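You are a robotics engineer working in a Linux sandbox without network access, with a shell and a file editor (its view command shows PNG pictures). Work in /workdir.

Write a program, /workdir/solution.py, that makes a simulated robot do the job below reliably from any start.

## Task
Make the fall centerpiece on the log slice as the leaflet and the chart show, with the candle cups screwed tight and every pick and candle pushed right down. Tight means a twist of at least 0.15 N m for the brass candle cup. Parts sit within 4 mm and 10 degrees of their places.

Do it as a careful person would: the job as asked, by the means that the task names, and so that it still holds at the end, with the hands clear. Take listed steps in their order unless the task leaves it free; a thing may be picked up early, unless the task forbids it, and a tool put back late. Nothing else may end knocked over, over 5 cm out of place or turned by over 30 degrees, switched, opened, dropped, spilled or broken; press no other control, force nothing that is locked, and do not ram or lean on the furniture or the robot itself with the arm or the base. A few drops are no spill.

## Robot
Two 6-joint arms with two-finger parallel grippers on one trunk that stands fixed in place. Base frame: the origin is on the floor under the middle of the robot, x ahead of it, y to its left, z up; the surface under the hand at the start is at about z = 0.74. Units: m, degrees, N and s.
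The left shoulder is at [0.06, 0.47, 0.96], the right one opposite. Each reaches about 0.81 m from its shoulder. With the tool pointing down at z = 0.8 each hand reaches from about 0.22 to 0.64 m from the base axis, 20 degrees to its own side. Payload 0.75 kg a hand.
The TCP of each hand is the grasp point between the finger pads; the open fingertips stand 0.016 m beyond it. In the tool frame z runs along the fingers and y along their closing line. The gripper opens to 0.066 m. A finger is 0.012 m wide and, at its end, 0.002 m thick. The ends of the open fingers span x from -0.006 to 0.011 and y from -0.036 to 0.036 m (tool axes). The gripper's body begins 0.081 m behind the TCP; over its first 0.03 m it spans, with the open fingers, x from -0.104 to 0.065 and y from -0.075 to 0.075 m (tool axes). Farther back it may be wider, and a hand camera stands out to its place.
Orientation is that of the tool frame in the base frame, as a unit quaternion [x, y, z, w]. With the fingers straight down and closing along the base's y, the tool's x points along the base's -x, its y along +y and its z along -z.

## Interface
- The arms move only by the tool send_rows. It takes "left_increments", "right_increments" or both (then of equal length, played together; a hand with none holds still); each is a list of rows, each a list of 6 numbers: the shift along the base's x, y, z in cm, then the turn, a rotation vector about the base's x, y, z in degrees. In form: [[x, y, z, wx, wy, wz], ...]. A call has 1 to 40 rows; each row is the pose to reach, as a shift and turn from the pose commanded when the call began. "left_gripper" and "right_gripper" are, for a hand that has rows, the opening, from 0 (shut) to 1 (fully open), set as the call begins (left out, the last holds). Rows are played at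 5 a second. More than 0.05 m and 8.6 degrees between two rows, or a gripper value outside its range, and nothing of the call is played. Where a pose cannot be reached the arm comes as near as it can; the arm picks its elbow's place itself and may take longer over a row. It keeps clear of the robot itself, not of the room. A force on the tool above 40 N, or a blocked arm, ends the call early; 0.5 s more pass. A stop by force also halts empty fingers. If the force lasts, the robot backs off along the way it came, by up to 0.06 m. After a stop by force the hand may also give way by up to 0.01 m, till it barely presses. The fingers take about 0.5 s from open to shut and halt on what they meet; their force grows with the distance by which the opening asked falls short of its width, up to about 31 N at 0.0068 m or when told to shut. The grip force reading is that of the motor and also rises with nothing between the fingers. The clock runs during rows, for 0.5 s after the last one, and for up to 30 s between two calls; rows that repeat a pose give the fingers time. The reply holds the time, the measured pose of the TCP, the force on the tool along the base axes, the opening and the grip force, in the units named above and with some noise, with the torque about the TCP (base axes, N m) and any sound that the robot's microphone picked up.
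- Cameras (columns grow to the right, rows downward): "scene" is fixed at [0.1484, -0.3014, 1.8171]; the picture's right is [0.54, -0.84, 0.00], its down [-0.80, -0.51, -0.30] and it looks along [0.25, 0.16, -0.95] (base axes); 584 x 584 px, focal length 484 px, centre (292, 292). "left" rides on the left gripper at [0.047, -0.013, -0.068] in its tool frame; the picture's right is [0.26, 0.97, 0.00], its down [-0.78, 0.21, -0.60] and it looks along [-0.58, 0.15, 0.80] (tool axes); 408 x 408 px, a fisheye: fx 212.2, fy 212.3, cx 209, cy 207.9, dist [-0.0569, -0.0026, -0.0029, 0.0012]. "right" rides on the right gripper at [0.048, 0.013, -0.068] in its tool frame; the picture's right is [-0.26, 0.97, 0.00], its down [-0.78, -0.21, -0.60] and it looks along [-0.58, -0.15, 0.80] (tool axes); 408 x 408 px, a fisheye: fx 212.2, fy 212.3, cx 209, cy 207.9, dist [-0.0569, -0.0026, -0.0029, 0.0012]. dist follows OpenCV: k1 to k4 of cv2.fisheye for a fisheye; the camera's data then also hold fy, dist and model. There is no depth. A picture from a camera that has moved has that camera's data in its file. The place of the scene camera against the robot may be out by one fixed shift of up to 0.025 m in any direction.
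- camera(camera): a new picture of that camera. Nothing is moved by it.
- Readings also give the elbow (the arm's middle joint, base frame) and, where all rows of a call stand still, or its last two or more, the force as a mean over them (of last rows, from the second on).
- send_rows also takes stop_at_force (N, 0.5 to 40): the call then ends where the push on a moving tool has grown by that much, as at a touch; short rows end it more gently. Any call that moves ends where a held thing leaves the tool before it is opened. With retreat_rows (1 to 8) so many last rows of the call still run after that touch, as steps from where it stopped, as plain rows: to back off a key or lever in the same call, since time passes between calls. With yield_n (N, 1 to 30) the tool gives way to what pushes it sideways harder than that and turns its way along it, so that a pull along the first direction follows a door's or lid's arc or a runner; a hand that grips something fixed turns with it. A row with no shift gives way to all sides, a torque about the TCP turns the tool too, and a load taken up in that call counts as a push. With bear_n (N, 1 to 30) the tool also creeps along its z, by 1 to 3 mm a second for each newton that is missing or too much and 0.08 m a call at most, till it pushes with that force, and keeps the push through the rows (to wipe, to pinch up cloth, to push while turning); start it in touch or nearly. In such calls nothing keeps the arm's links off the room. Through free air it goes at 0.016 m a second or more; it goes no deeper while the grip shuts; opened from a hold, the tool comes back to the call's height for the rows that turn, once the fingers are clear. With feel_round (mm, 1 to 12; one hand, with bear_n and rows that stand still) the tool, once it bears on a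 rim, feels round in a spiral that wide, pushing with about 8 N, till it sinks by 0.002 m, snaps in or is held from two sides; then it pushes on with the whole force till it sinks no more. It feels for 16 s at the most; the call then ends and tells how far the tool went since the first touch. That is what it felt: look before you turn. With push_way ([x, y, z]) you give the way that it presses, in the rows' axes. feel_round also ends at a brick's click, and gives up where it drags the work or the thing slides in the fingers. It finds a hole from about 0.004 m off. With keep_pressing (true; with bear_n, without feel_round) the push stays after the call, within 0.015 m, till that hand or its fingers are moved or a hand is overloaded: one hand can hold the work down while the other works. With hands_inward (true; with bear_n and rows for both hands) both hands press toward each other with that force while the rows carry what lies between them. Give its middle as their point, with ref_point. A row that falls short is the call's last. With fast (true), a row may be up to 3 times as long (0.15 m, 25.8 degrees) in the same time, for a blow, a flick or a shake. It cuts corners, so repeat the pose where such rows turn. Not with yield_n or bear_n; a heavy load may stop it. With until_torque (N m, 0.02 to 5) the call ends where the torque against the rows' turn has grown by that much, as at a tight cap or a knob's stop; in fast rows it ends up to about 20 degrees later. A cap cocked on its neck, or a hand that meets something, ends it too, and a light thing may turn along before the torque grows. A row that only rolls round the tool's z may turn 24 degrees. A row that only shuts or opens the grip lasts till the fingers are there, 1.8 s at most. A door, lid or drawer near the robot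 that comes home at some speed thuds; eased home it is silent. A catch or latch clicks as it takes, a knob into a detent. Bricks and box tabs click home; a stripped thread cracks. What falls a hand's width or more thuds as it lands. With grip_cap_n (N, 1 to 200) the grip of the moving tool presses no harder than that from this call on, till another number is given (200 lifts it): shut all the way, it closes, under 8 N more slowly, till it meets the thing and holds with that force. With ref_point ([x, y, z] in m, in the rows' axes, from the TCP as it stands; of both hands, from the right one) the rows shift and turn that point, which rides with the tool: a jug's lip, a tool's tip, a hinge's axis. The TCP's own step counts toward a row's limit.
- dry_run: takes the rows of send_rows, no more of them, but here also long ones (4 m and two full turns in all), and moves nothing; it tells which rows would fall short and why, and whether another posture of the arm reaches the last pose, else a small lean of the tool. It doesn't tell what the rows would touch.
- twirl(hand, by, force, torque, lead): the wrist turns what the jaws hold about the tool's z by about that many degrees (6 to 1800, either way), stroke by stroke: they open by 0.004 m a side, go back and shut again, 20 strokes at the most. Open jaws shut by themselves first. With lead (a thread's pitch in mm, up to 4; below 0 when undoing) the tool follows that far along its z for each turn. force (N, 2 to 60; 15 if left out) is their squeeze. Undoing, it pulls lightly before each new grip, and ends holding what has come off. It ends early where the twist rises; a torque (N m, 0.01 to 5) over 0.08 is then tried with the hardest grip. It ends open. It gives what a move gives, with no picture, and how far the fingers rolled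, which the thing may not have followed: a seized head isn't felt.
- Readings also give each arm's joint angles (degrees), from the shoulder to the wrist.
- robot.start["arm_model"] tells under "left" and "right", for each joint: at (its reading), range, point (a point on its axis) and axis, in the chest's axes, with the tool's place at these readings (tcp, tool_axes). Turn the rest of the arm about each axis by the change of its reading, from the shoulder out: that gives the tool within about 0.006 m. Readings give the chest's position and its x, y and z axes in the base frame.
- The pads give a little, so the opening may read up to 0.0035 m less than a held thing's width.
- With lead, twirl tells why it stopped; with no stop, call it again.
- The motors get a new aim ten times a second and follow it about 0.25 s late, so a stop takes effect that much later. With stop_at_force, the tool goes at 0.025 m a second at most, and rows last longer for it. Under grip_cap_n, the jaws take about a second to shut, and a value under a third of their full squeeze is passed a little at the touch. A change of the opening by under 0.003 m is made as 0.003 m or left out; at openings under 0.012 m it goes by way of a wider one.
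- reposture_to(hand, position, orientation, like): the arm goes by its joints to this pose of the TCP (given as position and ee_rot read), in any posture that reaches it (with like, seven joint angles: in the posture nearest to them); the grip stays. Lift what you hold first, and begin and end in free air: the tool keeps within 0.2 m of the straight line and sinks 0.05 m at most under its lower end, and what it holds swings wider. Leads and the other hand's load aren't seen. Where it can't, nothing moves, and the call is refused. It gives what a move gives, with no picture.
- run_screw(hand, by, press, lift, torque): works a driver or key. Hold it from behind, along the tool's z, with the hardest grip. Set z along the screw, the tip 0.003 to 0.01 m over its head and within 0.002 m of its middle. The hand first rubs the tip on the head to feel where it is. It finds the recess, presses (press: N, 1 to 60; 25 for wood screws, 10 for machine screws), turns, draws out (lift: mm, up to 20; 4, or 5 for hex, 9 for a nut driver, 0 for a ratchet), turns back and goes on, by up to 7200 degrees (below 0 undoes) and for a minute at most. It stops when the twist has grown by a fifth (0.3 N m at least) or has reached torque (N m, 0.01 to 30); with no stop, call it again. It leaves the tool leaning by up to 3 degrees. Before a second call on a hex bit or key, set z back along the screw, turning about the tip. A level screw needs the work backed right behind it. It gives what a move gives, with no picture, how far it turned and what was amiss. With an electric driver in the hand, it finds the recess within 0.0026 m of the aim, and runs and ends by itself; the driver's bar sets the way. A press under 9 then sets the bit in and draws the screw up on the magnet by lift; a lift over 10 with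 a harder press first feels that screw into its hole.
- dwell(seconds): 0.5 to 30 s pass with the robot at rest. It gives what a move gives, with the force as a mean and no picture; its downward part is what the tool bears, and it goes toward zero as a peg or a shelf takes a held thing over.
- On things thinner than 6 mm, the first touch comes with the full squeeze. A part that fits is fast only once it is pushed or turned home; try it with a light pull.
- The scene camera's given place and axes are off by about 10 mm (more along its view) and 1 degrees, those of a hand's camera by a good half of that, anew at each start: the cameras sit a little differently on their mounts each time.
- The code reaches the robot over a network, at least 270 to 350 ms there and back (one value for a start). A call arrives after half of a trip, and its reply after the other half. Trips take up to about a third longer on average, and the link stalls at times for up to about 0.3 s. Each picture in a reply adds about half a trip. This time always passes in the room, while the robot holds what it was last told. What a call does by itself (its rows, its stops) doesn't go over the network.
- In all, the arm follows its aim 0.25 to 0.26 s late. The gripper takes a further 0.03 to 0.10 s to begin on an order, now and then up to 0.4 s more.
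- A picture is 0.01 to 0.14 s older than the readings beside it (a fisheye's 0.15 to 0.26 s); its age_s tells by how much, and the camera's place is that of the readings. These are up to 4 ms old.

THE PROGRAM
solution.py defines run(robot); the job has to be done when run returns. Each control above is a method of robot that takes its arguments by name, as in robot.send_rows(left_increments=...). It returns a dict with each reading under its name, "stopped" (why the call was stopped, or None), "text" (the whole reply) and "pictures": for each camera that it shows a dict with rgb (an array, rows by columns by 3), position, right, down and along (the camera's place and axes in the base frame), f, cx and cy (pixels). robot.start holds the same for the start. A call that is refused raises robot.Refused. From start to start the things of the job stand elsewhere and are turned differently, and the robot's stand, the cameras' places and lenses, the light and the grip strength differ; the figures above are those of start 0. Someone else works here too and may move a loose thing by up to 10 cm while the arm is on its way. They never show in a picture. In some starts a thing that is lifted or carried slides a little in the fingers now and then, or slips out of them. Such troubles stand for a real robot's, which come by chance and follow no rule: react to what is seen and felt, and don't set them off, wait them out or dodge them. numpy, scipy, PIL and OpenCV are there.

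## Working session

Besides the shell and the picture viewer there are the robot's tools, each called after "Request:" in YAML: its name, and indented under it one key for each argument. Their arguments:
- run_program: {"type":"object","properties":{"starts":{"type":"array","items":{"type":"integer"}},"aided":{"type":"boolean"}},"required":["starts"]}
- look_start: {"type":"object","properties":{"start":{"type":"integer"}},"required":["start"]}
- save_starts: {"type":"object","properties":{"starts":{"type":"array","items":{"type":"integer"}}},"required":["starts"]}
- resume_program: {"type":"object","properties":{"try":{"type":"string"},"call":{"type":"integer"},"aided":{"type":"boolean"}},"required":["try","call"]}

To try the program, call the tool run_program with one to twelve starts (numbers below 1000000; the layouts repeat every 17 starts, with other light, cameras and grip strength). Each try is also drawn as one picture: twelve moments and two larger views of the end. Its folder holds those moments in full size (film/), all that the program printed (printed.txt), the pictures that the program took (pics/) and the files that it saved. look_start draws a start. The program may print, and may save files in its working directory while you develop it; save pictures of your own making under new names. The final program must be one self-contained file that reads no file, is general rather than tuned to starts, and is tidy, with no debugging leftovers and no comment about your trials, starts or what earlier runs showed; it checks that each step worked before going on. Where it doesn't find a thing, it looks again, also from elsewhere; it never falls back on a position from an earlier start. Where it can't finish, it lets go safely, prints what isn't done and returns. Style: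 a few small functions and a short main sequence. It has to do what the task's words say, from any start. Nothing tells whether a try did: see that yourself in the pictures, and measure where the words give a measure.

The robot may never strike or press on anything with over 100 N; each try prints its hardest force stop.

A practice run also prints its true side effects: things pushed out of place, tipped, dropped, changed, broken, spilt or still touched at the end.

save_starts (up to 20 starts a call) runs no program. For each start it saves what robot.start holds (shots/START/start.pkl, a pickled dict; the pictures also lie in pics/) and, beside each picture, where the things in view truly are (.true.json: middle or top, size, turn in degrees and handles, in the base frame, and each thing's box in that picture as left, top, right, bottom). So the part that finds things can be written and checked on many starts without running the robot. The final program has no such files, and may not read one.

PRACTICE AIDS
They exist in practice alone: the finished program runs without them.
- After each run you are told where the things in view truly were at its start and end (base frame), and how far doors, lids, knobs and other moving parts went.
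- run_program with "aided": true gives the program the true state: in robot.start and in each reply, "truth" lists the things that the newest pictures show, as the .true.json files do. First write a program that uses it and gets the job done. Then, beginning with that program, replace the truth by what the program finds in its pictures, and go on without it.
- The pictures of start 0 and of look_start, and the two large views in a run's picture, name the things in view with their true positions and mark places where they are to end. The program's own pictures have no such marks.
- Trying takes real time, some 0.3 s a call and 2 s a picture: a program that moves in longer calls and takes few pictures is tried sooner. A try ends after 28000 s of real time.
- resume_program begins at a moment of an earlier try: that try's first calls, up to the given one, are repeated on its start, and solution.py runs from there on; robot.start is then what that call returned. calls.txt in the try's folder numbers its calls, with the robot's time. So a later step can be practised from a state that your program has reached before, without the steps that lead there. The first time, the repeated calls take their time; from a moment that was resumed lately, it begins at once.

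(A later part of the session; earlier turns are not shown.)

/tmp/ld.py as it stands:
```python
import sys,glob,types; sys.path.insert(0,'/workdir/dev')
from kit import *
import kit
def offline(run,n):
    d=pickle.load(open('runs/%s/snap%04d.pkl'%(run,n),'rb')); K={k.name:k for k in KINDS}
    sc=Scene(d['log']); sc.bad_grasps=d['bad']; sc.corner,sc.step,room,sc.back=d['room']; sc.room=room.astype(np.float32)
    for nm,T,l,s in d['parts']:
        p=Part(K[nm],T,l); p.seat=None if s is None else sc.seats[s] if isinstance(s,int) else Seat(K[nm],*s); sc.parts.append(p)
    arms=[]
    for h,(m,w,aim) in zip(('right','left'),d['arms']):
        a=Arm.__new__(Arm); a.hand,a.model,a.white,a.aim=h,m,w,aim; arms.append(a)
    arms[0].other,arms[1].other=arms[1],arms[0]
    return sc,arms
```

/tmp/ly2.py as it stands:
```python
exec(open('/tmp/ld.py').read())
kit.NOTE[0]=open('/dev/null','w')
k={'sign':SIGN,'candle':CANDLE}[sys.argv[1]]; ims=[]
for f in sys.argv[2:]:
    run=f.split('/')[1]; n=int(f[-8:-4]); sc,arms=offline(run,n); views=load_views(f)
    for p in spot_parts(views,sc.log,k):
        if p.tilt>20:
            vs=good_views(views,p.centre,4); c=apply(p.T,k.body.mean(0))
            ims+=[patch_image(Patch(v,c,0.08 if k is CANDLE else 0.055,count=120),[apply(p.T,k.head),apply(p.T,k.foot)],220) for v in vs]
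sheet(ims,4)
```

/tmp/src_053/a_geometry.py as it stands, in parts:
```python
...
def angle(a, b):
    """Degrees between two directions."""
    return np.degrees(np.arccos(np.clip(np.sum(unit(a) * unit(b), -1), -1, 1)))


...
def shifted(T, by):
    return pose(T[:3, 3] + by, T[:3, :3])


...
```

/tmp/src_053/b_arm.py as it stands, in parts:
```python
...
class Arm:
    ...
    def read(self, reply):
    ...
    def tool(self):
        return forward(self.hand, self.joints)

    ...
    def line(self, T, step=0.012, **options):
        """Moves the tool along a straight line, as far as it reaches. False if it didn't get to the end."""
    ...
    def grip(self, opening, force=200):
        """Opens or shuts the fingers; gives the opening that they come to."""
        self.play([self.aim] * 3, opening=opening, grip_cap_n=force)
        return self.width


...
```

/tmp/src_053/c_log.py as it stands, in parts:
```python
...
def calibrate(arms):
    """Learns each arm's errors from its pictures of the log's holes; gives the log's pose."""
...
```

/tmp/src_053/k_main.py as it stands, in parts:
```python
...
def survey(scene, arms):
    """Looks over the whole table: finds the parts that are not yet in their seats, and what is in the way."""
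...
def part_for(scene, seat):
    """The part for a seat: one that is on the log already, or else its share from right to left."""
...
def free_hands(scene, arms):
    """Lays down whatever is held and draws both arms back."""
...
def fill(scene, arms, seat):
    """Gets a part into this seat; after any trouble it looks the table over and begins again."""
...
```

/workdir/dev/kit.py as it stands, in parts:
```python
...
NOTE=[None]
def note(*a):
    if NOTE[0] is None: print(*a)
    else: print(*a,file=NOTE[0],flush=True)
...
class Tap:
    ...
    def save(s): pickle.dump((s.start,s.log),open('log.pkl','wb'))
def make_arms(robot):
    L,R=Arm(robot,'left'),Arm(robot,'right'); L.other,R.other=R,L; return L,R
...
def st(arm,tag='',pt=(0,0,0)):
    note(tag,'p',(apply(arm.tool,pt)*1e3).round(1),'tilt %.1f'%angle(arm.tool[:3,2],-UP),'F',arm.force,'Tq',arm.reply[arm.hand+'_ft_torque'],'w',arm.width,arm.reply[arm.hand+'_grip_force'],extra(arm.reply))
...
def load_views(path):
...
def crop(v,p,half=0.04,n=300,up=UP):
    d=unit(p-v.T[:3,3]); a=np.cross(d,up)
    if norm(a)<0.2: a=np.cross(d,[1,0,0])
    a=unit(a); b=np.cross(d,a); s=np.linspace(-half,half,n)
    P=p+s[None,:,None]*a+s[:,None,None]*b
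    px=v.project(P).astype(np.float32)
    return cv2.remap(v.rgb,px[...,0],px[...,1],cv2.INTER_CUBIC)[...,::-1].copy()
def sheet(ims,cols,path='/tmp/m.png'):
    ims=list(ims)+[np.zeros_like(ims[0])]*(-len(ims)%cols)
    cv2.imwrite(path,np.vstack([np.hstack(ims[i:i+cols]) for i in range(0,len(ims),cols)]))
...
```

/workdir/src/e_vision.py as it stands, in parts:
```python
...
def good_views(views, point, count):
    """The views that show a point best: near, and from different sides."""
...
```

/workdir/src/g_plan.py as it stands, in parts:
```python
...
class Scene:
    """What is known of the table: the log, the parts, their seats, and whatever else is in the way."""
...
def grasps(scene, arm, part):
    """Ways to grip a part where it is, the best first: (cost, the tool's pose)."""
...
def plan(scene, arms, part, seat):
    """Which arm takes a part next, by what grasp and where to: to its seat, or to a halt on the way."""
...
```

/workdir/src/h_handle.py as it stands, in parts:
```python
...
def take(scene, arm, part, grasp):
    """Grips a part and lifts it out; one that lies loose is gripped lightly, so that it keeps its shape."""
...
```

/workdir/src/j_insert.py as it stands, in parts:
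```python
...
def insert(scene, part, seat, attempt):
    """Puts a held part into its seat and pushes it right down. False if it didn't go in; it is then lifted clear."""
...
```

```bash
cd /workdir && cat > /tmp/drop.py <<'EOF'
import sys; sys.path.insert(0,'/workdir/dev')
from kit import *
import kit,traceback
def drop(scene,arms,seat,rng):
    part=part_for(scene,seat); arm,grasp,goal=plan(scene,arms,part,seat)
    take(scene,arm,part,grasp)
    arm.line(shifted(arm.tool,rng.uniform(0.02,0.07)*UP))
    T=shifted(arm.tool,rng.uniform(0.1,0.8)*(STATION-arm.tool[:3,3])*[1,1,0.2])
    arm.line(T); st(arm,'DROP'); arm.grip(0.05); part.arm=None
    free_hands(scene,arms); survey(scene,arms)
    note('TRUTH',[(t['centre'],t['tilt'],t['yaw']) for t in arms[0].robot.truth if seat.kind.name in t['name'] and 'cup' not in t['name']])
def run(robot):
    robot=Tap(robot); L,R=make_arms(robot); arms=R,L
    rng=np.random.default_rng(int(1e6*abs(robot.start['left_position'][0]+robot.start['left_force'][0])))
    scene=Scene(np.eye(4))
    try:
        scene.log=calibrate(arms); fill(scene,arms,scene.seats[0])
        for seat in (scene.seats[-3],scene.seats[3]):
            try:
                drop(scene,arms,seat,rng); fill(scene,arms,seat)
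            except Trouble as t: print('FAILED',t); note('FAILED',t); free_hands(scene,arms); survey(scene,arms)
        free_hands(scene,arms)
    except Exception: note(traceback.format_exc()); print('EXC',traceback.format_exc()[-200:])
    finally: robot.save()
EOF
cp /tmp/drop.py solution.py; (python3 /tmp/s5.py 036_start120 040_start127 2>&1 | cut -c1-400)
```

```text
120: n19 signL g13 L35 p4, pkinL g4 L32 p7, roseR g32 L0 p99/0, roseL g10 L37 p5, ngeaLh g0 L7 p1, ngeaR g6 L33 p12 s8, coneR g5 L7 p99/0 s-14, ndleL g7 L42 p9, cpu 84
127: n19 cupR g6 L21 p2, pkinR g0 L0 p99/0, pkinL g5 L32 p5, roseR g4 L7 p99/0 s14, roseL g13 L7 p99/2 s43, ngeaLh g0 L7 p0, ngeaR g3 L26 p5 s-9, ndleL g7 L42 p8, cpu 79
```

Request:
run_program:
  starts: [0,1,3,5,7,9,11,13]
  aided: true

```text
start 0: the program ran to its end; ended at 2769 s after 1341 calls; force stops 0; side effects: none; picture: runs/055_start0/film.png
truly, at the start (base frame, m): drilled log slice middle [0.369, -0.123, 0.76], turned -94.0 degrees; green hydrangea pick middle [0.4, -0.348, 0.783], turned -90.0 degrees; orange pumpkin pick middle [0.4, -0.42, 0.782], turned -43.0 degrees; red rose pick middle [0.398, -0.492, 0.777], turned 4.0 degrees; pine cone pick middle [0.327, -0.347, 0.787], turned 51.0 degrees; orange pumpkin pick middle [0.287, -0.5, 0.774], turned 1.0 degrees; white rose pick middle [0.329, -0.421, 0.777], turned 145.0 degrees; white rose pick middle [0.33, 0.098, 0.777], turned -168.0 degrees; orange pumpkin pick middle [0.508, 0.307, 0.774], turned 43.0 degrees; pine cone pick middle [0.4, 0.097, 0.787], turned -74.0 degrees; red rose pick middle [0.241, 0.294, 0.753], turned 104.0 degrees; orange pumpkin pick middle [0.328, 0.17, 0.782], turned 20.0 degrees; green hydrangea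 pick middle [0.4, 0.17, 0.783], turned 67.0 degrees; little chalk sign middle [0.471, 0.17, 0.782], turned -90.0 degrees; yellow taper candle middle [0.472, -0.42, 0.807], turned -90.0 degrees; yellow taper candle middle [0.472, 0.098, 0.807], turned -90.0 degrees
truly, at the end (base frame, m): drilled log slice middle [0.369, -0.124, 0.76], turned -94.0 degrees; green hydrangea pick middle [0.4, -0.348, 0.783], turned -90.0 degrees; orange pumpkin pick middle [0.4, -0.42, 0.782], turned -43.0 degrees; red rose pick middle [0.398, -0.492, 0.777], turned 4.0 degrees; pine cone pick middle [0.327, -0.347, 0.787], turned 51.0 degrees; orange pumpkin pick middle [0.287, -0.5, 0.774], turned 1.0 degrees; white rose pick middle [0.329, -0.421, 0.777], turned 145.0 degrees; white rose pick middle [0.33, 0.098, 0.777], turned -168.0 degrees; orange pumpkin pick middle [0.508, 0.307, 0.774], turned 43.0 degrees; pine cone pick middle [0.4, 0.097, 0.787], turned -74.0 degrees; red rose pick middle [0.241, 0.294, 0.753], turned 104.0 degrees; orange pumpkin pick middle [0.328, 0.17, 0.782], turned 20.0 degrees; green hydrangea pick middle [0.4, 0.17, 0.783], turned 67.0 degrees; little chalk sign middle [0.36, 0.054, 0.776], turned -88.0 degrees; yellow taper candle middle [0.472, -0.42, 0.807], turned -90.0 degrees; yellow taper candle middle [0.411, -0.126, 0.844], turned 175.0 degrees
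Looking again, as the candle cup is not where it was.
Looking again, as a sign is not to be seen.
Looking again, as a sign is not to be seen.
Looking again, as a sign is not to be seen.
Looking again, as a sign is not to be seen.
Looking again, as a sign is not to be seen.
Looking again, as a sign is not to be seen.
Looking again, as a sign is not to be seen.
Looking again, as a sign is not to be seen.
Looking again, as a sign is not to be seen.
Looking again, as a sign is not to be seen.
FAILED a sign could not be put in its place

start 1: the program ran to its end; ended at 2467 s after 1264 calls; force stops 0; side effects: none; picture: runs/055_start1/film.png
truly, at the start (base frame, m): drilled log slice middle [0.487, -0.07, 0.76], turned -89.0 degrees; green hydrangea pick middle [0.55, -0.298, 0.783], turned -90.0 degrees; orange pumpkin pick middle [0.55, -0.37, 0.782], turned -43.0 degrees; red rose pick middle [0.592, -0.502, 0.753], turned -51.0 degrees; pine cone pick middle [0.346, -0.206, 0.762], turned 40.0 degrees; orange pumpkin pick middle [0.431, -0.479, 0.774], turned -178.0 degrees; white rose pick middle [0.479, -0.371, 0.777], turned 145.0 degrees; white rose pick middle [0.48, 0.148, 0.777], turned -168.0 degrees; orange pumpkin pick middle [0.54, 0.335, 0.774], turned -86.0 degrees; pine cone pick middle [0.551, 0.147, 0.787], turned -74.0 degrees; red rose pick middle [0.335, 0.288, 0.753], turned 139.0 degrees; orange pumpkin pick middle [0.478, 0.22, 0.782], turned 20.0 degrees; green hydrangea pick middle [0.55, 0.22, 0.783], turned 67.0 degrees; little chalk sign middle [0.621, 0.22, 0.782], turned -90.0 degrees; yellow taper candle middle [0.622, -0.37, 0.807], turned -90.0 degrees; yellow taper candle middle [0.622, 0.148,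 0.807], turned -90.0 degrees
truly, at the end (base frame, m): drilled log slice middle [0.485, -0.071, 0.76], turned -90.0 degrees; green hydrangea pick middle [0.55, -0.298, 0.783], turned -90.0 degrees; orange pumpkin pick middle [0.55, -0.37, 0.782], turned -43.0 degrees; red rose pick middle [0.592, -0.502, 0.753], turned -51.0 degrees; pine cone pick middle [0.346, -0.206, 0.762], turned 40.0 degrees; orange pumpkin pick middle [0.431, -0.479, 0.774], turned -178.0 degrees; white rose pick middle [0.479, -0.371, 0.777], turned 145.0 degrees; white rose pick middle [0.478, 0.15, 0.777], turned -166.0 degrees; orange pumpkin pick middle [0.54, 0.335, 0.774], turned -86.0 degrees; pine cone pick middle [0.553, 0.145, 0.787], turned -75.0 degrees; red rose pick middle [0.335, 0.288, 0.753], turned 139.0 degrees; orange pumpkin pick middle [0.478, 0.22, 0.782], turned 20.0 degrees; green hydrangea pick middle [0.548, 0.222, 0.783], turned 71.0 degrees; little chalk sign middle [0.552, 0.193, 0.793], turned 106.0 degrees; yellow taper candle middle [0.622, -0.37, 0.807], turned -90.0 degrees; yellow taper candle middle [0.528, 0.113, 0.773], turned -110.0 degrees
Looking again, as a sign is not to be seen.
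Looking again, as a sign is not to be seen.
Looking again, as a sign is not to be seen.
Looking again, as a sign is not to be seen.
Looking again, as a sign is not to be seen.
Looking again, as a sign is not to be seen.
Looking again, as a sign is not to be seen.
Looking again, as a sign is not to be seen.
Looking again, as a sign is not to be seen.
Looking again, as a sign is not to be seen.
FAILED a sign could not be put in its place

start 3: the program ran to its end; ended at 3684 s after 1859 calls; force stops 0; side effects: none; picture: runs/055_start3/film.png
truly, at the start (base frame, m): drilled log slice middle [0.375, -0.057, 0.76], turned -90.0 degrees; green hydrangea pick middle [0.45, -0.298, 0.783], turned -90.0 degrees; orange pumpkin pick middle [0.45, -0.37, 0.782], turned -43.0 degrees; red rose pick middle [0.448, -0.442, 0.777], turned 4.0 degrees; pine cone pick middle [0.377, -0.296, 0.787], turned 51.0 degrees; orange pumpkin pick middle [0.375, -0.473, 0.774], turned 161.0 degrees; white rose pick middle [0.38, -0.371, 0.777], turned 145.0 degrees; white rose pick middle [0.38, 0.148, 0.777], turned -168.0 degrees; orange pumpkin pick middle [0.45, 0.292, 0.782], turned -121.0 degrees; pine cone pick middle [0.45, 0.147, 0.787], turned -74.0 degrees; red rose pick middle [0.313, 0.332, 0.753], turned -69.0 degrees; orange pumpkin pick middle [0.378, 0.22, 0.782], turned 20.0 degrees; green hydrangea pick middle [0.45, 0.22, 0.783], turned 67.0 degrees; little chalk sign middle [0.521, 0.22, 0.782], turned -90.0 degrees; yellow taper candle middle [0.522, -0.37, 0.807], turned -90.0 degrees; yellow taper candle middle [0.522, 0.148, 0.807], turned -90.0 degrees
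truly, at the end (base frame, m): drilled log slice middle [0.375, -0.057, 0.76], turned -90.0 degrees; green hydrangea pick middle [0.45, -0.298, 0.783], turned -90.0 degrees; orange pumpkin pick middle [0.45, -0.37, 0.782], turned -43.0 degrees; red rose pick middle [0.448, -0.442, 0.777], turned 4.0 degrees; pine cone pick middle [0.377, -0.296, 0.787], turned 51.0 degrees; orange pumpkin pick middle [0.375, -0.473, 0.774], turned 161.0 degrees; white rose pick middle [0.38, -0.371, 0.777], turned 145.0 degrees; white rose pick middle [0.38, 0.148, 0.777], turned -168.0 degrees; orange pumpkin pick middle [0.45, 0.292, 0.782], turned -121.0 degrees; pine cone pick middle [0.45, 0.147, 0.787], turned -74.0 degrees; red rose pick middle [0.313, 0.332, 0.753], turned -69.0 degrees; orange pumpkin pick middle [0.378, 0.22, 0.782], turned 20.0 degrees; green hydrangea pick middle [0.45, 0.22, 0.783], turned 67.0 degrees; little chalk sign middle [0.413, -0.009, 0.775], turned -170.0 degrees; yellow taper candle middle [0.522, -0.37, 0.807], turned -90.0 degrees; yellow taper candle middle [0.502, 0.049, 0.75], turned 22.0 degrees
Looking again, as no way to take the candle to its place.
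Looking again, as no way to take the candle to its place.
Looking again, as no way to take the candle to its place.
Looking again, as no way to take the candle to its place.
Looking again, as no way to take the candle to its place.
Looking again, as no way to take the candle to its place.
Looking again, as no way to take the candle to its place.
Looking again, as no way to take the candle to its place.
Looking again, as no way to take the candle to its place.
Looking again, as no way to take the candle to its place.
FAILED a candle could not be put in its place
Looking again, as a sign is not to be seen.
Looking again, as a sign is not to be seen.
Looking again, as a sign is not to be seen.
Looking again, as a sign is not to be seen.
Looking again, as a sign is not to be seen.
Looking again, as a sign is not to be seen.
Looking again, as a sign is not to be seen.
Looking again, as a sign is not to be seen.
Looking again, as a sign is not to be seen.
Looking again, as a sign is not to be seen.
FAILED a sign could not be put in its place

start 5: the program ran to its end; ended at 2582 s after 1285 calls; force stops 0; side effects: none; picture: runs/055_start5/film.png
truly, at the start (base frame, m): drilled log slice middle [0.376, -0.015, 0.76], turned -96.0 degrees; green hydrangea pick middle [0.4, -0.248, 0.783], turned -90.0 degrees; orange pumpkin pick middle [0.4, -0.32, 0.782], turned -43.0 degrees; red rose pick middle [0.398, -0.392, 0.777], turned 4.0 degrees; pine cone pick middle [0.327, -0.247, 0.787], turned 51.0 degrees; orange pumpkin pick middle [0.303, -0.455, 0.774], turned 121.0 degrees; white rose pick middle [0.329, -0.321, 0.777], turned 145.0 degrees; white rose pick middle [0.33, 0.198, 0.777], turned -168.0 degrees; orange pumpkin pick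 middle [0.4, 0.342, 0.782], turned -121.0 degrees; pine cone pick middle [0.401, 0.197, 0.787], turned -74.0 degrees; red rose pick middle [0.208, 0.388, 0.753], turned 47.0 degrees; orange pumpkin pick middle [0.328, 0.27, 0.782], turned 20.0 degrees; green hydrangea pick middle [0.4, 0.27, 0.783], turned 67.0 degrees; little chalk sign middle [0.471, 0.27, 0.782], turned -90.0 degrees; yellow taper candle middle [0.472, -0.32, 0.807], turned -90.0 degrees; yellow taper candle middle [0.472, 0.198, 0.807], turned -90.0 degrees
truly, at the end (base frame, m): drilled log slice middle [0.376, -0.017, 0.76], turned -96.0 degrees; green hydrangea pick middle [0.4, -0.248, 0.783], turned -90.0 degrees; orange pumpkin pick middle [0.4, -0.32, 0.782], turned -43.0 degrees; red rose pick middle [0.398, -0.392, 0.777], turned 4.0 degrees; pine cone pick middle [0.327, -0.247, 0.787], turned 51.0 degrees; orange pumpkin pick middle [0.303, -0.455, 0.774], turned 121.0 degrees; white rose pick middle [0.329, -0.321, 0.777], turned 145.0 degrees; white rose pick middle [0.33, 0.198, 0.777], turned -168.0 degrees; orange pumpkin pick middle [0.4, 0.342, 0.782], turned -121.0 degrees; pine cone pick middle [0.401, 0.197, 0.787], turned -74.0 degrees; red rose pick middle [0.208, 0.388, 0.753], turned 47.0 degrees; orange pumpkin pick middle [0.328, 0.27, 0.782], turned 20.0 degrees; green hydrangea pick middle [0.4, 0.27, 0.783], turned 67.0 degrees; little chalk sign middle [0.47, 0.134, 0.743], turned -78.0 degrees; yellow taper candle middle [0.472, -0.32, 0.807], turned -90.0 degrees; yellow taper candle middle [0.418, -0.022, 0.844], turned -16.0 degrees
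Looking again, as no way to take the sign to its place.
Looking again, as no way to take the sign to its place.
Looking again, as no way to take the sign to its place.
Looking again, as no way to take the sign to its place.
Looking again, as no way to take the sign to its place.
Looking again, as no way to take the sign to its place.
Looking again, as no way to take the sign to its place.
Looking again, as no way to take the sign to its place.
Looking again, as no way to take the sign to its place.
Looking again, as no way to take the sign to its place.
FAILED a sign could not be put in its place

start 7: the program ran to its end; ended at 2738 s after 1375 calls; force stops 0; side effects: none; picture: runs/055_start7/film.png
truly, at the start (base frame, m): drilled log slice middle [0.43, 0.032, 0.76], turned -92.0 degrees; green hydrangea pick middle [0.5, -0.198, 0.783], turned -90.0 degrees; orange pumpkin pick middle [0.5, -0.27, 0.782], turned -43.0 degrees; red rose pick middle [0.549, -0.391, 0.766], turned -21.0 degrees; pine cone pick middle [0.427, -0.197, 0.787], turned 51.0 degrees; orange pumpkin pick middle [0.346, -0.523, 0.764], turned 96.0 degrees; white rose pick middle [0.429, -0.271, 0.777], turned 145.0 degrees; white rose pick middle [0.43, 0.248, 0.777], turned -168.0 degrees; orange pumpkin pick middle [0.51, 0.428, 0.774], turned 147.0 degrees; pine cone pick middle [0.501, 0.247, 0.787], turned -74.0 degrees; red rose pick middle [0.426, 0.393, 0.777], turned -27.0 degrees; orange pumpkin pick middle [0.428, 0.32, 0.782], turned 20.0 degrees; green hydrangea pick middle [0.5, 0.32, 0.783], turned 67.0 degrees; little chalk sign middle [0.571, 0.32, 0.782], turned -90.0 degrees; yellow taper candle middle [0.572, -0.27, 0.807], turned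 -90.0 degrees; yellow taper candle middle [0.572, 0.248, 0.807], turned -90.0 degrees
truly, at the end (base frame, m): drilled log slice middle [0.43, 0.033, 0.76], turned -91.0 degrees; green hydrangea pick middle [0.5, -0.198, 0.783], turned -90.0 degrees; orange pumpkin pick middle [0.5, -0.27, 0.782], turned -43.0 degrees; red rose pick middle [0.549, -0.391, 0.766], turned -21.0 degrees; pine cone pick middle [0.427, -0.197, 0.787], turned 51.0 degrees; orange pumpkin pick middle [0.346, -0.523, 0.764], turned 96.0 degrees; white rose pick middle [0.429, -0.271, 0.777], turned 145.0 degrees; white rose pick middle [0.43, 0.248, 0.777], turned -168.0 degrees; orange pumpkin pick middle [0.51, 0.428, 0.774], turned 147.0 degrees; pine cone pick middle [0.497, 0.249, 0.787], turned -75.0 degrees; red rose pick middle [0.426, 0.393, 0.777], turned -27.0 degrees; orange pumpkin pick middle [0.428, 0.32, 0.782], turned 20.0 degrees; green hydrangea pick middle [0.5, 0.32, 0.783], turned 67.0 degrees; little chalk sign middle [0.582, 0.175, 0.743], turned -101.0 degrees; yellow taper candle middle [0.572, -0.27, 0.807], turned -90.0 degrees; yellow taper candle middle [0.472, 0.032, 0.844], turned 178.0 degrees
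Looking again, as the fingers met something beside the sign.
Looking again, as the fingers met something beside the sign.
Looking again, as the fingers met something beside the sign.
Looking again, as no way to take the sign to its place.
Looking again, as the fingers met something beside the sign.
Looking again, as the fingers met something beside the sign.
Looking again, as the fingers met something beside the sign.
Looking again, as no way to take the sign to its place.
Looking again, as no way to take the sign to its place.
Looking again, as no way to take the sign to its place.
FAILED a sign could not be put in its place

start 9: the program ran to its end; ended at 2479 s after 1138 calls; force stops 0; side effects: none; picture: runs/055_start9/film.png
truly, at the start (base frame, m): drilled log slice middle [0.491, -0.022, 0.76], turned -94.0 degrees; green hydrangea pick middle [0.55, -0.248, 0.783], turned -90.0 degrees; orange pumpkin pick middle [0.55, -0.32, 0.782], turned -43.0 degrees; red rose pick middle [0.607, -0.454, 0.753], turned -93.0 degrees; pine cone pick middle [0.477, -0.246, 0.787], turned 51.0 degrees; orange pumpkin pick middle [0.439, -0.405, 0.774], turned -39.0 degrees; white rose pick middle [0.48, -0.321, 0.777], turned 145.0 degrees; white rose pick middle [0.48, 0.198, 0.777], turned -168.0 degrees; orange pumpkin pick middle [0.606, 0.424, 0.774], turned 160.0 degrees; pine cone pick middle [0.55, 0.197, 0.787], turned -74.0 degrees; red rose pick middle [0.4, 0.378, 0.753], turned 57.0 degrees; orange pumpkin pick middle [0.478, 0.27, 0.782], turned 20.0 degrees; green hydrangea pick middle [0.55, 0.27, 0.783], turned 67.0 degrees; little chalk sign middle [0.621, 0.27, 0.782], turned -90.0 degrees; yellow taper candle middle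 [0.622, -0.32, 0.807], turned -90.0 degrees; yellow taper candle middle [0.622, 0.198, 0.807], turned -90.0 degrees
truly, at the end (base frame, m): drilled log slice middle [0.48, -0.032, 0.76], turned -97.0 degrees; green hydrangea pick middle [0.55, -0.248, 0.783], turned -90.0 degrees; orange pumpkin pick middle [0.55, -0.32, 0.782], turned -43.0 degrees; red rose pick middle [0.607, -0.454, 0.753], turned -93.0 degrees; pine cone pick middle [0.477, -0.246, 0.787], turned 51.0 degrees; orange pumpkin pick middle [0.439, -0.405, 0.774], turned -39.0 degrees; white rose pick middle [0.48, -0.321, 0.777], turned 145.0 degrees; white rose pick middle [0.48, 0.198, 0.777], turned -168.0 degrees; orange pumpkin pick middle [0.606, 0.424, 0.774], turned 160.0 degrees; pine cone pick middle [0.55, 0.197, 0.787], turned -74.0 degrees; red rose pick middle [0.4, 0.378, 0.753], turned 57.0 degrees; orange pumpkin pick middle [0.478, 0.27, 0.782], turned 20.0 degrees; green hydrangea pick middle [0.55, 0.27, 0.783], turned 67.0 degrees; little chalk sign middle [0.361, -0.017, 0.786], turned -97.0 degrees; yellow taper candle middle [0.622, -0.32, 0.807], turned -90.0 degrees; yellow taper candle middle [0.522, -0.037, 0.844], turned -146.0 degrees
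Looking again, as the sign is not where it was.
Looking again, as a sign is not to be seen.
Looking again, as the sign does not go into its place.

start 11: the program ran to its end; ended at 2695 s after 1273 calls; force stops 0; side effects: none; picture: runs/055_start11/film.png
truly, at the start (base frame, m): drilled log slice middle [0.382, -0.08, 0.76], turned -89.0 degrees; green hydrangea pick middle [0.45, -0.298, 0.783], turned -90.0 degrees; orange pumpkin pick middle [0.45, -0.37, 0.782], turned -43.0 degrees; red rose pick middle [0.445, -0.522, 0.753], turned 68.0 degrees; pine cone pick middle [0.377, -0.297, 0.787], turned 51.0 degrees; orange pumpkin pick middle [0.324, -0.459, 0.757], turned 16.0 degrees; white rose pick middle [0.379, -0.371, 0.777], turned 145.0 degrees; white rose pick middle [0.38, 0.148, 0.777], turned -168.0 degrees; orange pumpkin pick middle [0.467, 0.346, 0.774], turned -37.0 degrees; pine cone pick middle [0.451, 0.147, 0.787], turned -74.0 degrees; red rose pick middle [0.284, 0.369, 0.753], turned -5.0 degrees; orange pumpkin pick middle [0.337, 0.236, 0.774], turned -112.0 degrees; green hydrangea pick middle [0.45, 0.22, 0.783], turned 67.0 degrees; little chalk sign middle [0.521, 0.22, 0.782], turned -90.0 degrees; yellow taper candle middle [0.522, -0.37, 0.807], turned -90.0 degrees; yellow taper candle middle [0.522, 0.148, 0.807], turned -90.0 degrees
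truly, at the end (base frame, m): drilled log slice middle [0.382, -0.08, 0.76], turned -89.0 degrees; green hydrangea pick middle [0.45, -0.298, 0.783], turned -90.0 degrees; orange pumpkin pick middle [0.45, -0.37, 0.782], turned -43.0 degrees; red rose pick middle [0.445, -0.522, 0.753], turned 68.0 degrees; pine cone pick middle [0.377, -0.297, 0.787], turned 51.0 degrees; orange pumpkin pick middle [0.324, -0.459, 0.757], turned 16.0 degrees; white rose pick middle [0.379, -0.371, 0.777], turned 145.0 degrees; white rose pick middle [0.38, 0.148, 0.777], turned -168.0 degrees; orange pumpkin pick middle [0.467, 0.346, 0.774], turned -37.0 degrees; pine cone pick middle [0.451, 0.147, 0.787], turned -74.0 degrees; red rose pick middle [0.284, 0.369, 0.753], turned -5.0 degrees; orange pumpkin pick middle [0.337, 0.236, 0.774], turned -112.0 degrees; green hydrangea pick middle [0.45, 0.22, 0.783], turned 67.0 degrees; little chalk sign middle [0.574, 0.201, 0.757], turned -54.0 degrees; yellow taper candle middle [0.522, -0.37, 0.807], turned -90.0 degrees; yellow taper candle middle [0.424, -0.08, 0.844], turned -36.0 degrees
Looking again, as a sign is not to be seen.
Looking again, as a sign is not to be seen.
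Looking again, as a sign is not to be seen.
Looking again, as a sign is not to be seen.
Looking again, as a sign is not to be seen.
Looking again, as a sign is not to be seen.
Looking again, as a sign is not to be seen.
Looking again, as a sign is not to be seen.
Looking again, as a sign is not to be seen.
Looking again, as a sign is not to be seen.
FAILED a sign could not be put in its place

start 13: the program ran to its end; ended at 5926 s after 2572 calls; force stops 0; side effects: cp cup1 on the floor; picture: runs/055_start13/film.png
truly, at the start (base frame, m): drilled log slice middle [0.436, -0.186, 0.76], turned -89.0 degrees; green hydrangea pick middle [0.5, -0.398, 0.783], turned -90.0 degrees; orange pumpkin pick middle [0.5, -0.47, 0.782], turned -43.0 degrees; red rose pick middle [0.512, -0.668, 0.753], turned -135.0 degrees; pine cone pick middle [0.427, -0.397, 0.787], turned 51.0 degrees; orange pumpkin pick middle [0.408, -0.578, 0.774], turned -62.0 degrees; white rose pick middle [0.429, -0.471, 0.777], turned 145.0 degrees; white rose pick middle [0.43, 0.048, 0.777], turned -168.0 degrees; orange pumpkin pick middle [0.548, 0.245, 0.774], turned -20.0 degrees; pine cone pick middle [0.5, 0.047, 0.787], turned -74.0 degrees; red rose pick middle [0.36, 0.27, 0.753], turned -154.0 degrees; orange pumpkin pick middle [0.428, 0.12, 0.782], turned 20.0 degrees; green hydrangea pick middle [0.5, 0.12, 0.783], turned 67.0 degrees; little chalk sign middle [0.571, 0.12, 0.782], turned -90.0 degrees; yellow taper candle middle [0.572, -0.47, 0.807], turned -90.0 degrees; yellow taper candle middle [0.572, 0.048, 0.807], turned -90.0 degrees
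truly, at the end (base frame, m): drilled log slice middle [0.436, -0.185, 0.76], turned -89.0 degrees; green hydrangea pick middle [0.5, -0.398, 0.783], turned -90.0 degrees; orange pumpkin pick middle [0.5, -0.47, 0.782], turned -43.0 degrees; red rose pick middle [0.512, -0.668, 0.753], turned -135.0 degrees; pine cone pick middle [0.427, -0.397, 0.787], turned 51.0 degrees; orange pumpkin pick middle [0.408, -0.578, 0.774], turned -62.0 degrees; white rose pick middle [0.429, -0.471, 0.777], turned 145.0 degrees; white rose pick middle [0.431, 0.051, 0.777], turned -165.0 degrees; orange pumpkin pick middle [0.548, 0.245, 0.774], turned -20.0 degrees; pine cone pick middle [0.498, 0.05, 0.787], turned -79.0 degrees; red rose pick middle [0.345, 0.261, 0.753], turned -162.0 degrees; orange pumpkin pick middle [0.428, 0.12, 0.782], turned 20.0 degrees; green hydrangea pick middle [0.5, 0.12, 0.783], turned 67.0 degrees; little chalk sign middle [0.532, -0.023, 0.773], turned 108.0 degrees; yellow taper candle middle [0.572, -0.47, 0.807], turned -90.0 degrees; yellow taper candle middle [0.52, 0.31, 0.75], turned -58.0 degrees
Looking again, as the fingers met something beside the candle.
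Looking again, as the candle does not go into its place.
Looking again, as the candle does not go into its place.
Looking again, as the candle does not go into its place.
Looking again, as the fingers met something beside the candle.
Looking again, as the fingers met something beside the candle.
Looking again, as the candle does not go into its place.
Looking again, as a sign is not to be seen.
Looking again, as a sign is not to be seen.
Looking again, as a sign is not to be seen.
Looking again, as a sign is not to be seen.
Looking again, as a sign is not to be seen.
Looking again, as a sign is not to be seen.
Looking again, as a sign is not to be seen.
Looking again, as a sign is not to be seen.
Looking again, as a sign is not to be seen.
Looking again, as a sign is not to be seen.
FAILED a sign could not be put in its place
```

```bash
cd /workdir; for s in 0 1 3 5 7 9 11 13; do echo "== $s"; awk '/^DROP/{n++} n==1&&/^survey/&&!d{d=1; for(i=1;i<=NF;i++) if($i~/^can/&&$i~/t[89][0-9]/) printf "%s ", $i; print ""} n==1&&/^(plan|TROUBLE|FAILED|  cost|  pushed|  DONE|  regrip|set down)/{print}' runs/055_start$s/notes.txt | cut -c1-60 | uniq | head -12 | tr '\n' '|' | sed 's/  */ /g'; echo; done
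```

```text
== 0
|plan candle right [ 4.2 10.6]| cost 2.0 least 0.0| pushed 0.7 p [ 413.2 -124.8 870.2] tilt 20.6 F [-2.1 -2. | DONE candle [ 412. -125. 864.] ([0.411, -0.126, 0.844], 0|plan sign left [inf 3.]|
== 1
|plan candle left [ inf 16.8 20.3 28.5]| cost 9.2 least 9.6| pushed -1.0 p [525.7 -73.2 863.2] tilt 42.4 F [ 0.4 -3.2 1| DONE candle [528. -76. 864.] None|plan sign left [inf 8.7]|
== 3
can:58(515,35,749)t90 |TROUBLE no way to take the candle to its place|FAILED a candle could not be put in its place|plan sign left [inf 0.]|
== 5
|plan candle left [13.2 2.8]| cost 1.4 least 1.4| pushed -0.2 p [411.9 -21.8 870.4] tilt 14.8 F [ 0.1 -2.3 1| DONE candle [411. -22. 864.] ([0.418, -0.022, 0.844], 0, [|plan sign left [inf 0.]|
== 7
|plan candle left [inf 2.8]| cost 1.4 least 1.4| pushed -0.4 p [471.6 38.7 870.2] tilt 15.5 F [ 0.1 1.4 1| DONE candle [472. 37. 864.] ([0.472, 0.032, 0.844], 0, [0|plan sign left [inf 0.]|
== 9
|plan candle right [4.2 9.5]| cost 2.1 least 2.1| pushed 1.0 p [523. -35.7 857.5] tilt 21.6 F [-1.1 -1.2 16| DONE candle [522. -36. 864.] ([0.522, -0.037, 0.844], 0, [|plan sign left [inf 4.8]|
== 11
can:65(523,42,749)t90 |plan candle left [ inf 78.7 89.3 90.7]| cost inf least 2.7| regrip 0.6789969522670437 0.1499999999969539| cost 3.5 least 2.7| pushed -0.0 p [422. -76.6 866.3] tilt 25.9 F [ 0.2 -0.4 1| DONE candle [422. -77. 864.] ([0.424, -0.08, 0.844], 0, [0|plan sign left [inf 1.4]|
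== 13
can:63(364,37,749)t90 |plan candle left halt [86.8 inf 71.4 inf]|TROUBLE the fingers met something beside the candle|plan candle left halt [120.1 inf 103. inf]| cost 33.8 least 7.9| regrip 1.2383088450145745 0.600000000001323| cost 9.0 least 7.9| cost 8.4 least 7.9| cost 8.7 least 7.9| cost 8.2 least 7.9|TROUBLE the candle does not go into its place|set down False 7.846660652165296 7.846660652165296 [0.4502 0|
```

```bash
cd /workdir && for s in 0 1 3 5 7 9 11 13; do echo "== $s $(grep -h '^TRUTH' runs/055_start$s/notes.txt | tr '\n' ' ' | cut -c1-230)"; awk '/^DROP/{n++; d=0} n>=1&&/^survey/&&!d{d=1; printf "   "; for(i=1;i<=NF;i++) if((n==1&&$i~/^can/)||(n==2&&$i~/^sig/)) printf "%s ", $i; getline; print $2}' runs/055_start$s/notes.txt; done
```

```text
== 0 TRUTH [([0.472, -0.42, 0.807], 0, -90.0), ([0.403, 0.052, 0.799], 0, -90.0)] TRUTH [([0.36, 0.054, 0.776], 6, -88.0)] 
   can*:81(411,-125,795)t0 can:91(468,243,827)t0 can:90(472,-417,827)t0 can:86(226,128,763)t0 can:85(400,55,827)t0 can:76(210,-415,763)t0 540
   680
== 1 TRUTH [([0.622, -0.37, 0.807], 0, -90.0), ([0.524, 0.118, 0.777], 61, -111.0)] TRUTH [([0.552, 0.193, 0.793], 90, 106.0)] 
   can*:82(527,-75,795)t0 can:87(625,286,827)t0 can:86(617,-377,827)t0 can:80(337,153,763)t0 can:80(373,-376,763)t0 441
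   603
== 3 TRUTH [([0.522, -0.37, 0.807], 0, -90.0), ([0.502, 0.049, 0.75], 90, 22.0)] TRUTH [([0.413, -0.009, 0.775], 90, -170.0)] 
   can*:81(422,-50,795)t0 can:91(520,300,827)t0 can:89(529,-361,827)t0 can:82(297,209,763)t0 can:81(286,-309,763)t0 can:58(515,35,749)t90 454
   1198
== 5 TRUTH [([0.472, -0.32, 0.807], 0, -90.0), ([0.428, 0.14, 0.799], 0, -90.0)] TRUTH [([0.47, 0.134, 0.743], 90, -78.0)] 
   can*:82(409,-22,795)t0 can:91(462,-320,827)t0 can:90(465,341,827)t0 can:85(420,140,827)t0 can:83(194,235,763)t0 can:83(196,-421,763)t0 459
   sig:60(476,133,743)t90 624
== 7 TRUTH [([0.572, -0.27, 0.807], 0, -90.0), ([0.509, 0.191, 0.799], 0, -90.0)] TRUTH [([0.582, 0.175, 0.743], 90, -101.0)] 
   can*:78(471,37,795)t0 can:88(568,398,827)t0 can:88(570,-265,827)t0 can:82(504,197,827)t0 can:82(330,285,763)t0 can:79(307,-252,763)t0 449
   sig:68(564,184,743)t90 603
== 9 TRUTH [([0.622, -0.32, 0.807], 0, -90.0), ([0.403, 0.046, 0.831], 0, -90.0)] TRUTH [([0.442, 0.073, 0.775], 90, -89.0)] 
   can*:80(521,-35,795)t0 can:90(621,342,827)t0 can:85(620,-319,827)t0 can:84(403,46,847)t0 can:83(405,216,763)t0 can:83(327,-348,763)t0 499
   sig:50(446,76,791)t0 654
== 11 TRUTH [([0.522, -0.37, 0.807], 0, -90.0), ([0.518, 0.061, 0.75], 90, -160.0)] TRUTH [([0.574, 0.201, 0.757], 115, -54.0)] 
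   can*:83(420,-76,795)t0 can:91(520,-365,827)t0 can:91(514,295,827)t0 can:82(279,129,763)t0 can:82(236,-336,763)t0 can:65(523,42,749)t90 404
   612
== 13 TRUTH [([0.572, -0.47, 0.807], 0, -90.0), ([0.572, 0.192, 0.807], 0, -90.0)] TRUTH [([0.532, -0.023, 0.773], 180, 108.0)] 
   can*:80(474,-180,795)t0 can:87(570,-465,827)t0 can:80(564,198,827)t0 can:79(314,-471,763)t0 can:63(364,37,749)t90 400
   1911
```

```bash
cd /workdir && awk '/^DROP/{n++} n==1' runs/055_start13/notes.txt | grep -v -E "^   (stem|slack)|^  (log|holes)|^SNAP|^survey" | cut -c1-135 | head -48; grep ^survey runs/055_start13/notes.txt | awk '{for(i=1;i<=NF;i++) if($i~/^can/&&$i!~/827/) printf "%s ", $i; print ""}' | head -12
```

```text
DROP p [415.5  18.3 902.9] tilt 48.5 F [ 1.   2.9 -1.8] Tq [0.02, 0.01, 0.05] w 0.0191 27.3 
TRUTH [([0.572, -0.47, 0.807], 0, -90.0), ([0.572, 0.192, 0.807], 0, -90.0)]
plan candle left halt [86.8  inf 71.4  inf]
  there: likeness 0.66 change [-2.5 -0.9 -0.4]
   [405 stopped: stopped in row 7 (left hand): the force on the tool changed by as much as was asked; the commanded pose now lies on th
  met p [363.7  35.3 773. ] tilt 27.3 F [-1.1  3.1 10.4] Tq [0.0, 0.23, -0.08] w 0.0367 0.0 
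TROUBLE the fingers met something beside the candle
plan candle left halt [120.1   inf 103.    inf]
  there: likeness 0.95 change [-1.1 -0.4  0.1]
  at part p [363.8  36.8 758.9] tilt 14.9 F [-0.6  0.8  0.1] Tq [0.01, 0.05, 0.0] w 0.037 0.0 
  gripped p [365.2  37.3 757.9] tilt 15.0 F [-0.9  1.1 -0.2] Tq [0.02, -0.02, 0.06] w 0.0193 10.1 
  lifted p [365.   39.5 794.9] tilt 14.5 F [ 0.3  0.  -2.4] Tq [0.0, 0.02, 0.03] w 0.0193 10.4 
  pre [-2.  -1.3  9.2] [ 0.966 -0.004  0.257]
  hold: likeness 0.98 centre [-4.1 -1.  10. ] tip [72.6 -1.2 28.7] axis [ 0.971 -0.003  0.237]
  cost 33.8 least 7.9
  regrip 1.2383088450145745 0.600000000001323
  taker off [0.7 0.3 1.4] p [ 319.2  -45.6 1046.2] tilt 69.0 F [ 2.9  2.9 -0.5] Tq [0.01, 0.03, 0.01] w 0.033 0.1 
  taker shut p [ 318.7  -45.5 1046.1] tilt 69.0 F [ 1.6  2.3 -0.1] Tq [0.05, -0.02, 0.05] w 0.0193 27.0 
  settled giver 0.0197 p [ 318.4  -45.5 1046.5] tilt 69.1 F [0.8 1.3 0.1] Tq [0.01, -0.01, 0.01] w 0.0193 27.0 
  taker off [ 1.6 -1.2  0.6] p [330.5  -1.5 988.3] tilt 51.8 F [ 3.  -2.3  0. ] Tq [0.01, 0.01, -0.01] w 0.0378 0.0 
  taker shut p [332.   -0.6 988.6] tilt 51.8 F [ 3.2 -2.2  0.2] Tq [0.01, -0.05, 0.01] w 0.0191 27.3 
  settled giver 0.0202 p [331.8  -0.5 988.5] tilt 51.9 F [ 3.2 -1.8  0.8] Tq [0.03, -0.04, -0.01] w 0.0191 26.7 
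  hold: likeness 0.97 centre [-3.8 -0.2  1.2] tip [52.5 -0.7 56.7] axis [ 0.712 -0.006  0.702]
  cost 9.0 least 7.9
  cup 0.0 [ 0.48   -0.9589  0.    ]
  unseen
  hold: likeness 0.98 centre [-3.1  0.1  0.7] tip [52.6 -0.3 56.8] axis [ 0.705 -0.006  0.709]
  cost 8.4 least 7.9
  cup 0.07516105316182889 [ 17.4029 -10.6395   0.    ]
  unseen
  hold: likeness 0.98 centre [-3.2 -0.7  1. ] tip [52.6 -0.6 56.9] axis [0.707 0.002 0.707]
  cost 8.7 least 7.9
  cup -0.04265040515834449 [ 9.0531 -7.5813  0.    ]
  unseen
  hold: likeness 0.98 centre [-2.8 -0.6  0.5] tip [52.5 -0.6 56.9] axis [ 0.7   -0.001  0.714]
  cost 8.2 least 7.9
  cup 0.0 [ 0.7284 -0.8386  0.    ]
  unseen
  hold: likeness 0.97 centre [-3.1 -0.7  1.1] tip [52.2 -0.3 57.5] axis [0.7   0.005 0.715]
  cost 8.2 least 7.9
  cup 0.46641639822753467 [ 31.398  -23.9941   0.    ]
TROUBLE the candle does not go into its place
  hold: likeness 0.98 centre [-2.6 -0.8  0.7] tip [51.9 -0.2 57.9] axis [0.69  0.008 0.723]
set down False 7.846660652165296 7.846660652165296 [0.4502 0.2954 0.8177] [ 0.4938  0.4824 -0.7235]
  down p [451.1 295.3 815.2] tilt 44.4 F [-0.9 -0.6  5.1] Tq [0.09, 0.19, 0.0] w 0.0189 27.6 
plan candle left halt [ inf  inf 25.8  inf]
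  there: likeness 0.89 change [0.3 0.3 0. ]
  at part p [565.4 200.  826.8] tilt 37.3 F [-0.2  0.5  1.1] Tq [0.0, 0.03, 0.0] w 0.037 0.0 
can:80(351,-395,763)t0 can:77(314,-471,763)t0 can:77(346,21,763)t0 
can*:80(474,-180,795)t0 can:79(314,-471,763)t0 can:63(364,37,749)t90 
can*:80(475,-179,795)t0 can:80(314,-471,763)t0 can:76(366,37,749)t90 
can*:80(474,-180,795)t0 can:77(314,-471,763)t0 
can*:80(475,-179,795)t0 can:79(314,-471,763)t0 
can*:80(475,-179,795)t0 can:76(314,-471,763)t0 can:72(402,272,749)t90 
can*:80(474,-180,795)t0 can:73(314,-471,763)t0 can:70(402,272,749)t90 
can*:80(474,-180,795)t0 can:78(314,-471,763)t0 can:71(402,272,749)t90 
can*:80(475,-179,795)t0 can:92(407,-53,847)t0 can:74(314,-471,763)t0 can:72(531,327,749)t90 
can*:80(474,-180,795)t0 can*:92(475,-180,863)t0 can:82(314,-471,763)t0 can:72(530,327,749)t90 
can*:80(475,-178,795)t0 can*:92(475,-178,863)t0 can:80(314,-471,763)t0 can:73(530,327,749)t90 
can*:80(474,-180,795)t0 can*:92(475,-180,863)t0 can:75(314,-471,763)t0 can:71(531,328,749)t90 
```

```bash
cd /workdir && cat > /tmp/ly3.py <<'EOF'
exec(open('/tmp/ld.py').read())
kit.NOTE[0]=open('/dev/null','w')
for run,n,k in (('055_start3',454,CANDLE),('055_start11',404,CANDLE),('055_start13',400,CANDLE),('055_start5',624,SIGN),('055_start7',603,SIGN)):
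    sc,arms=offline(run,n); p=[p for p in sc.parts if p.kind is k and p.tilt>50][0]
    print(run,p.centre,p.axis,[[ (round(c,1),int(angle(T[:3,2],-UP))) for c,T in grasps(sc,a,p)[:2]] for a in arms])
EOF
python3 /tmp/ly3.py; python3 /tmp/ly2.py candle runs/055_start3/views0454.pkl runs/055_start11/views0404.pkl; cp /tmp/m.png /tmp/m1.png; python3 - <<'EOF'
exec(open('/tmp/ld.py').read())
ims=[]
for run,n,p in (('055_start1',441,(0.524,0.118,0.777)),('055_start0',680,(0.36,0.054,0.776)),('055_start3',1198,(0.413,-0.009,0.775)),('055_start9',654,(0.442,0.073,0.775)),('055_start5',624,(0.47,0.134,0.743)),('055_start7',603,(0.582,0.175,0.743)),('055_start11',612,(0.574,0.201,0.757)),('055_start13',1911,(0.532,-0.023,0.773))):
    vs=load_views('runs/%s/views%04d.pkl'%(run,n)); v=good_views(vs,np.array(p),1)[0]; ims.append(crop(v,np.array(p),0.08,220))
a=cv2.imread('/tmp/m1.png'); sheet(ims,4); cv2.imwrite('/tmp/m.png',np.vstack([a,cv2.imread('/tmp/m.png')]))
EOF
```

```text
055_start3 [0.5154 0.0353 0.7495] [-0.3981  0.9173  0.    ] [[], []]
055_start11 [0.5239 0.0424 0.7495] [-0.3564  0.9343  0.    ] [[], [(np.float64(3.9), 21), (np.float64(5.7), 27)]]
055_start13 [0.3647 0.0375 0.7495] [ 0.3589 -0.9334  0.    ] [[(np.float64(33.4), 14), (np.float64(33.5), 15)], [(np.float64(32.0), 0), (np.float64(32.7), 7)]]
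055_start5 [0.4763 0.1339 0.743 ] [-0.9881 -0.154   0.    ] [[], []]
055_start7 [0.5648 0.1845 0.743 ] [ 0.9814 -0.1919  0.    ] [[], [(np.float64(50.0), 7), (np.float64(50.0), 7)]]
```

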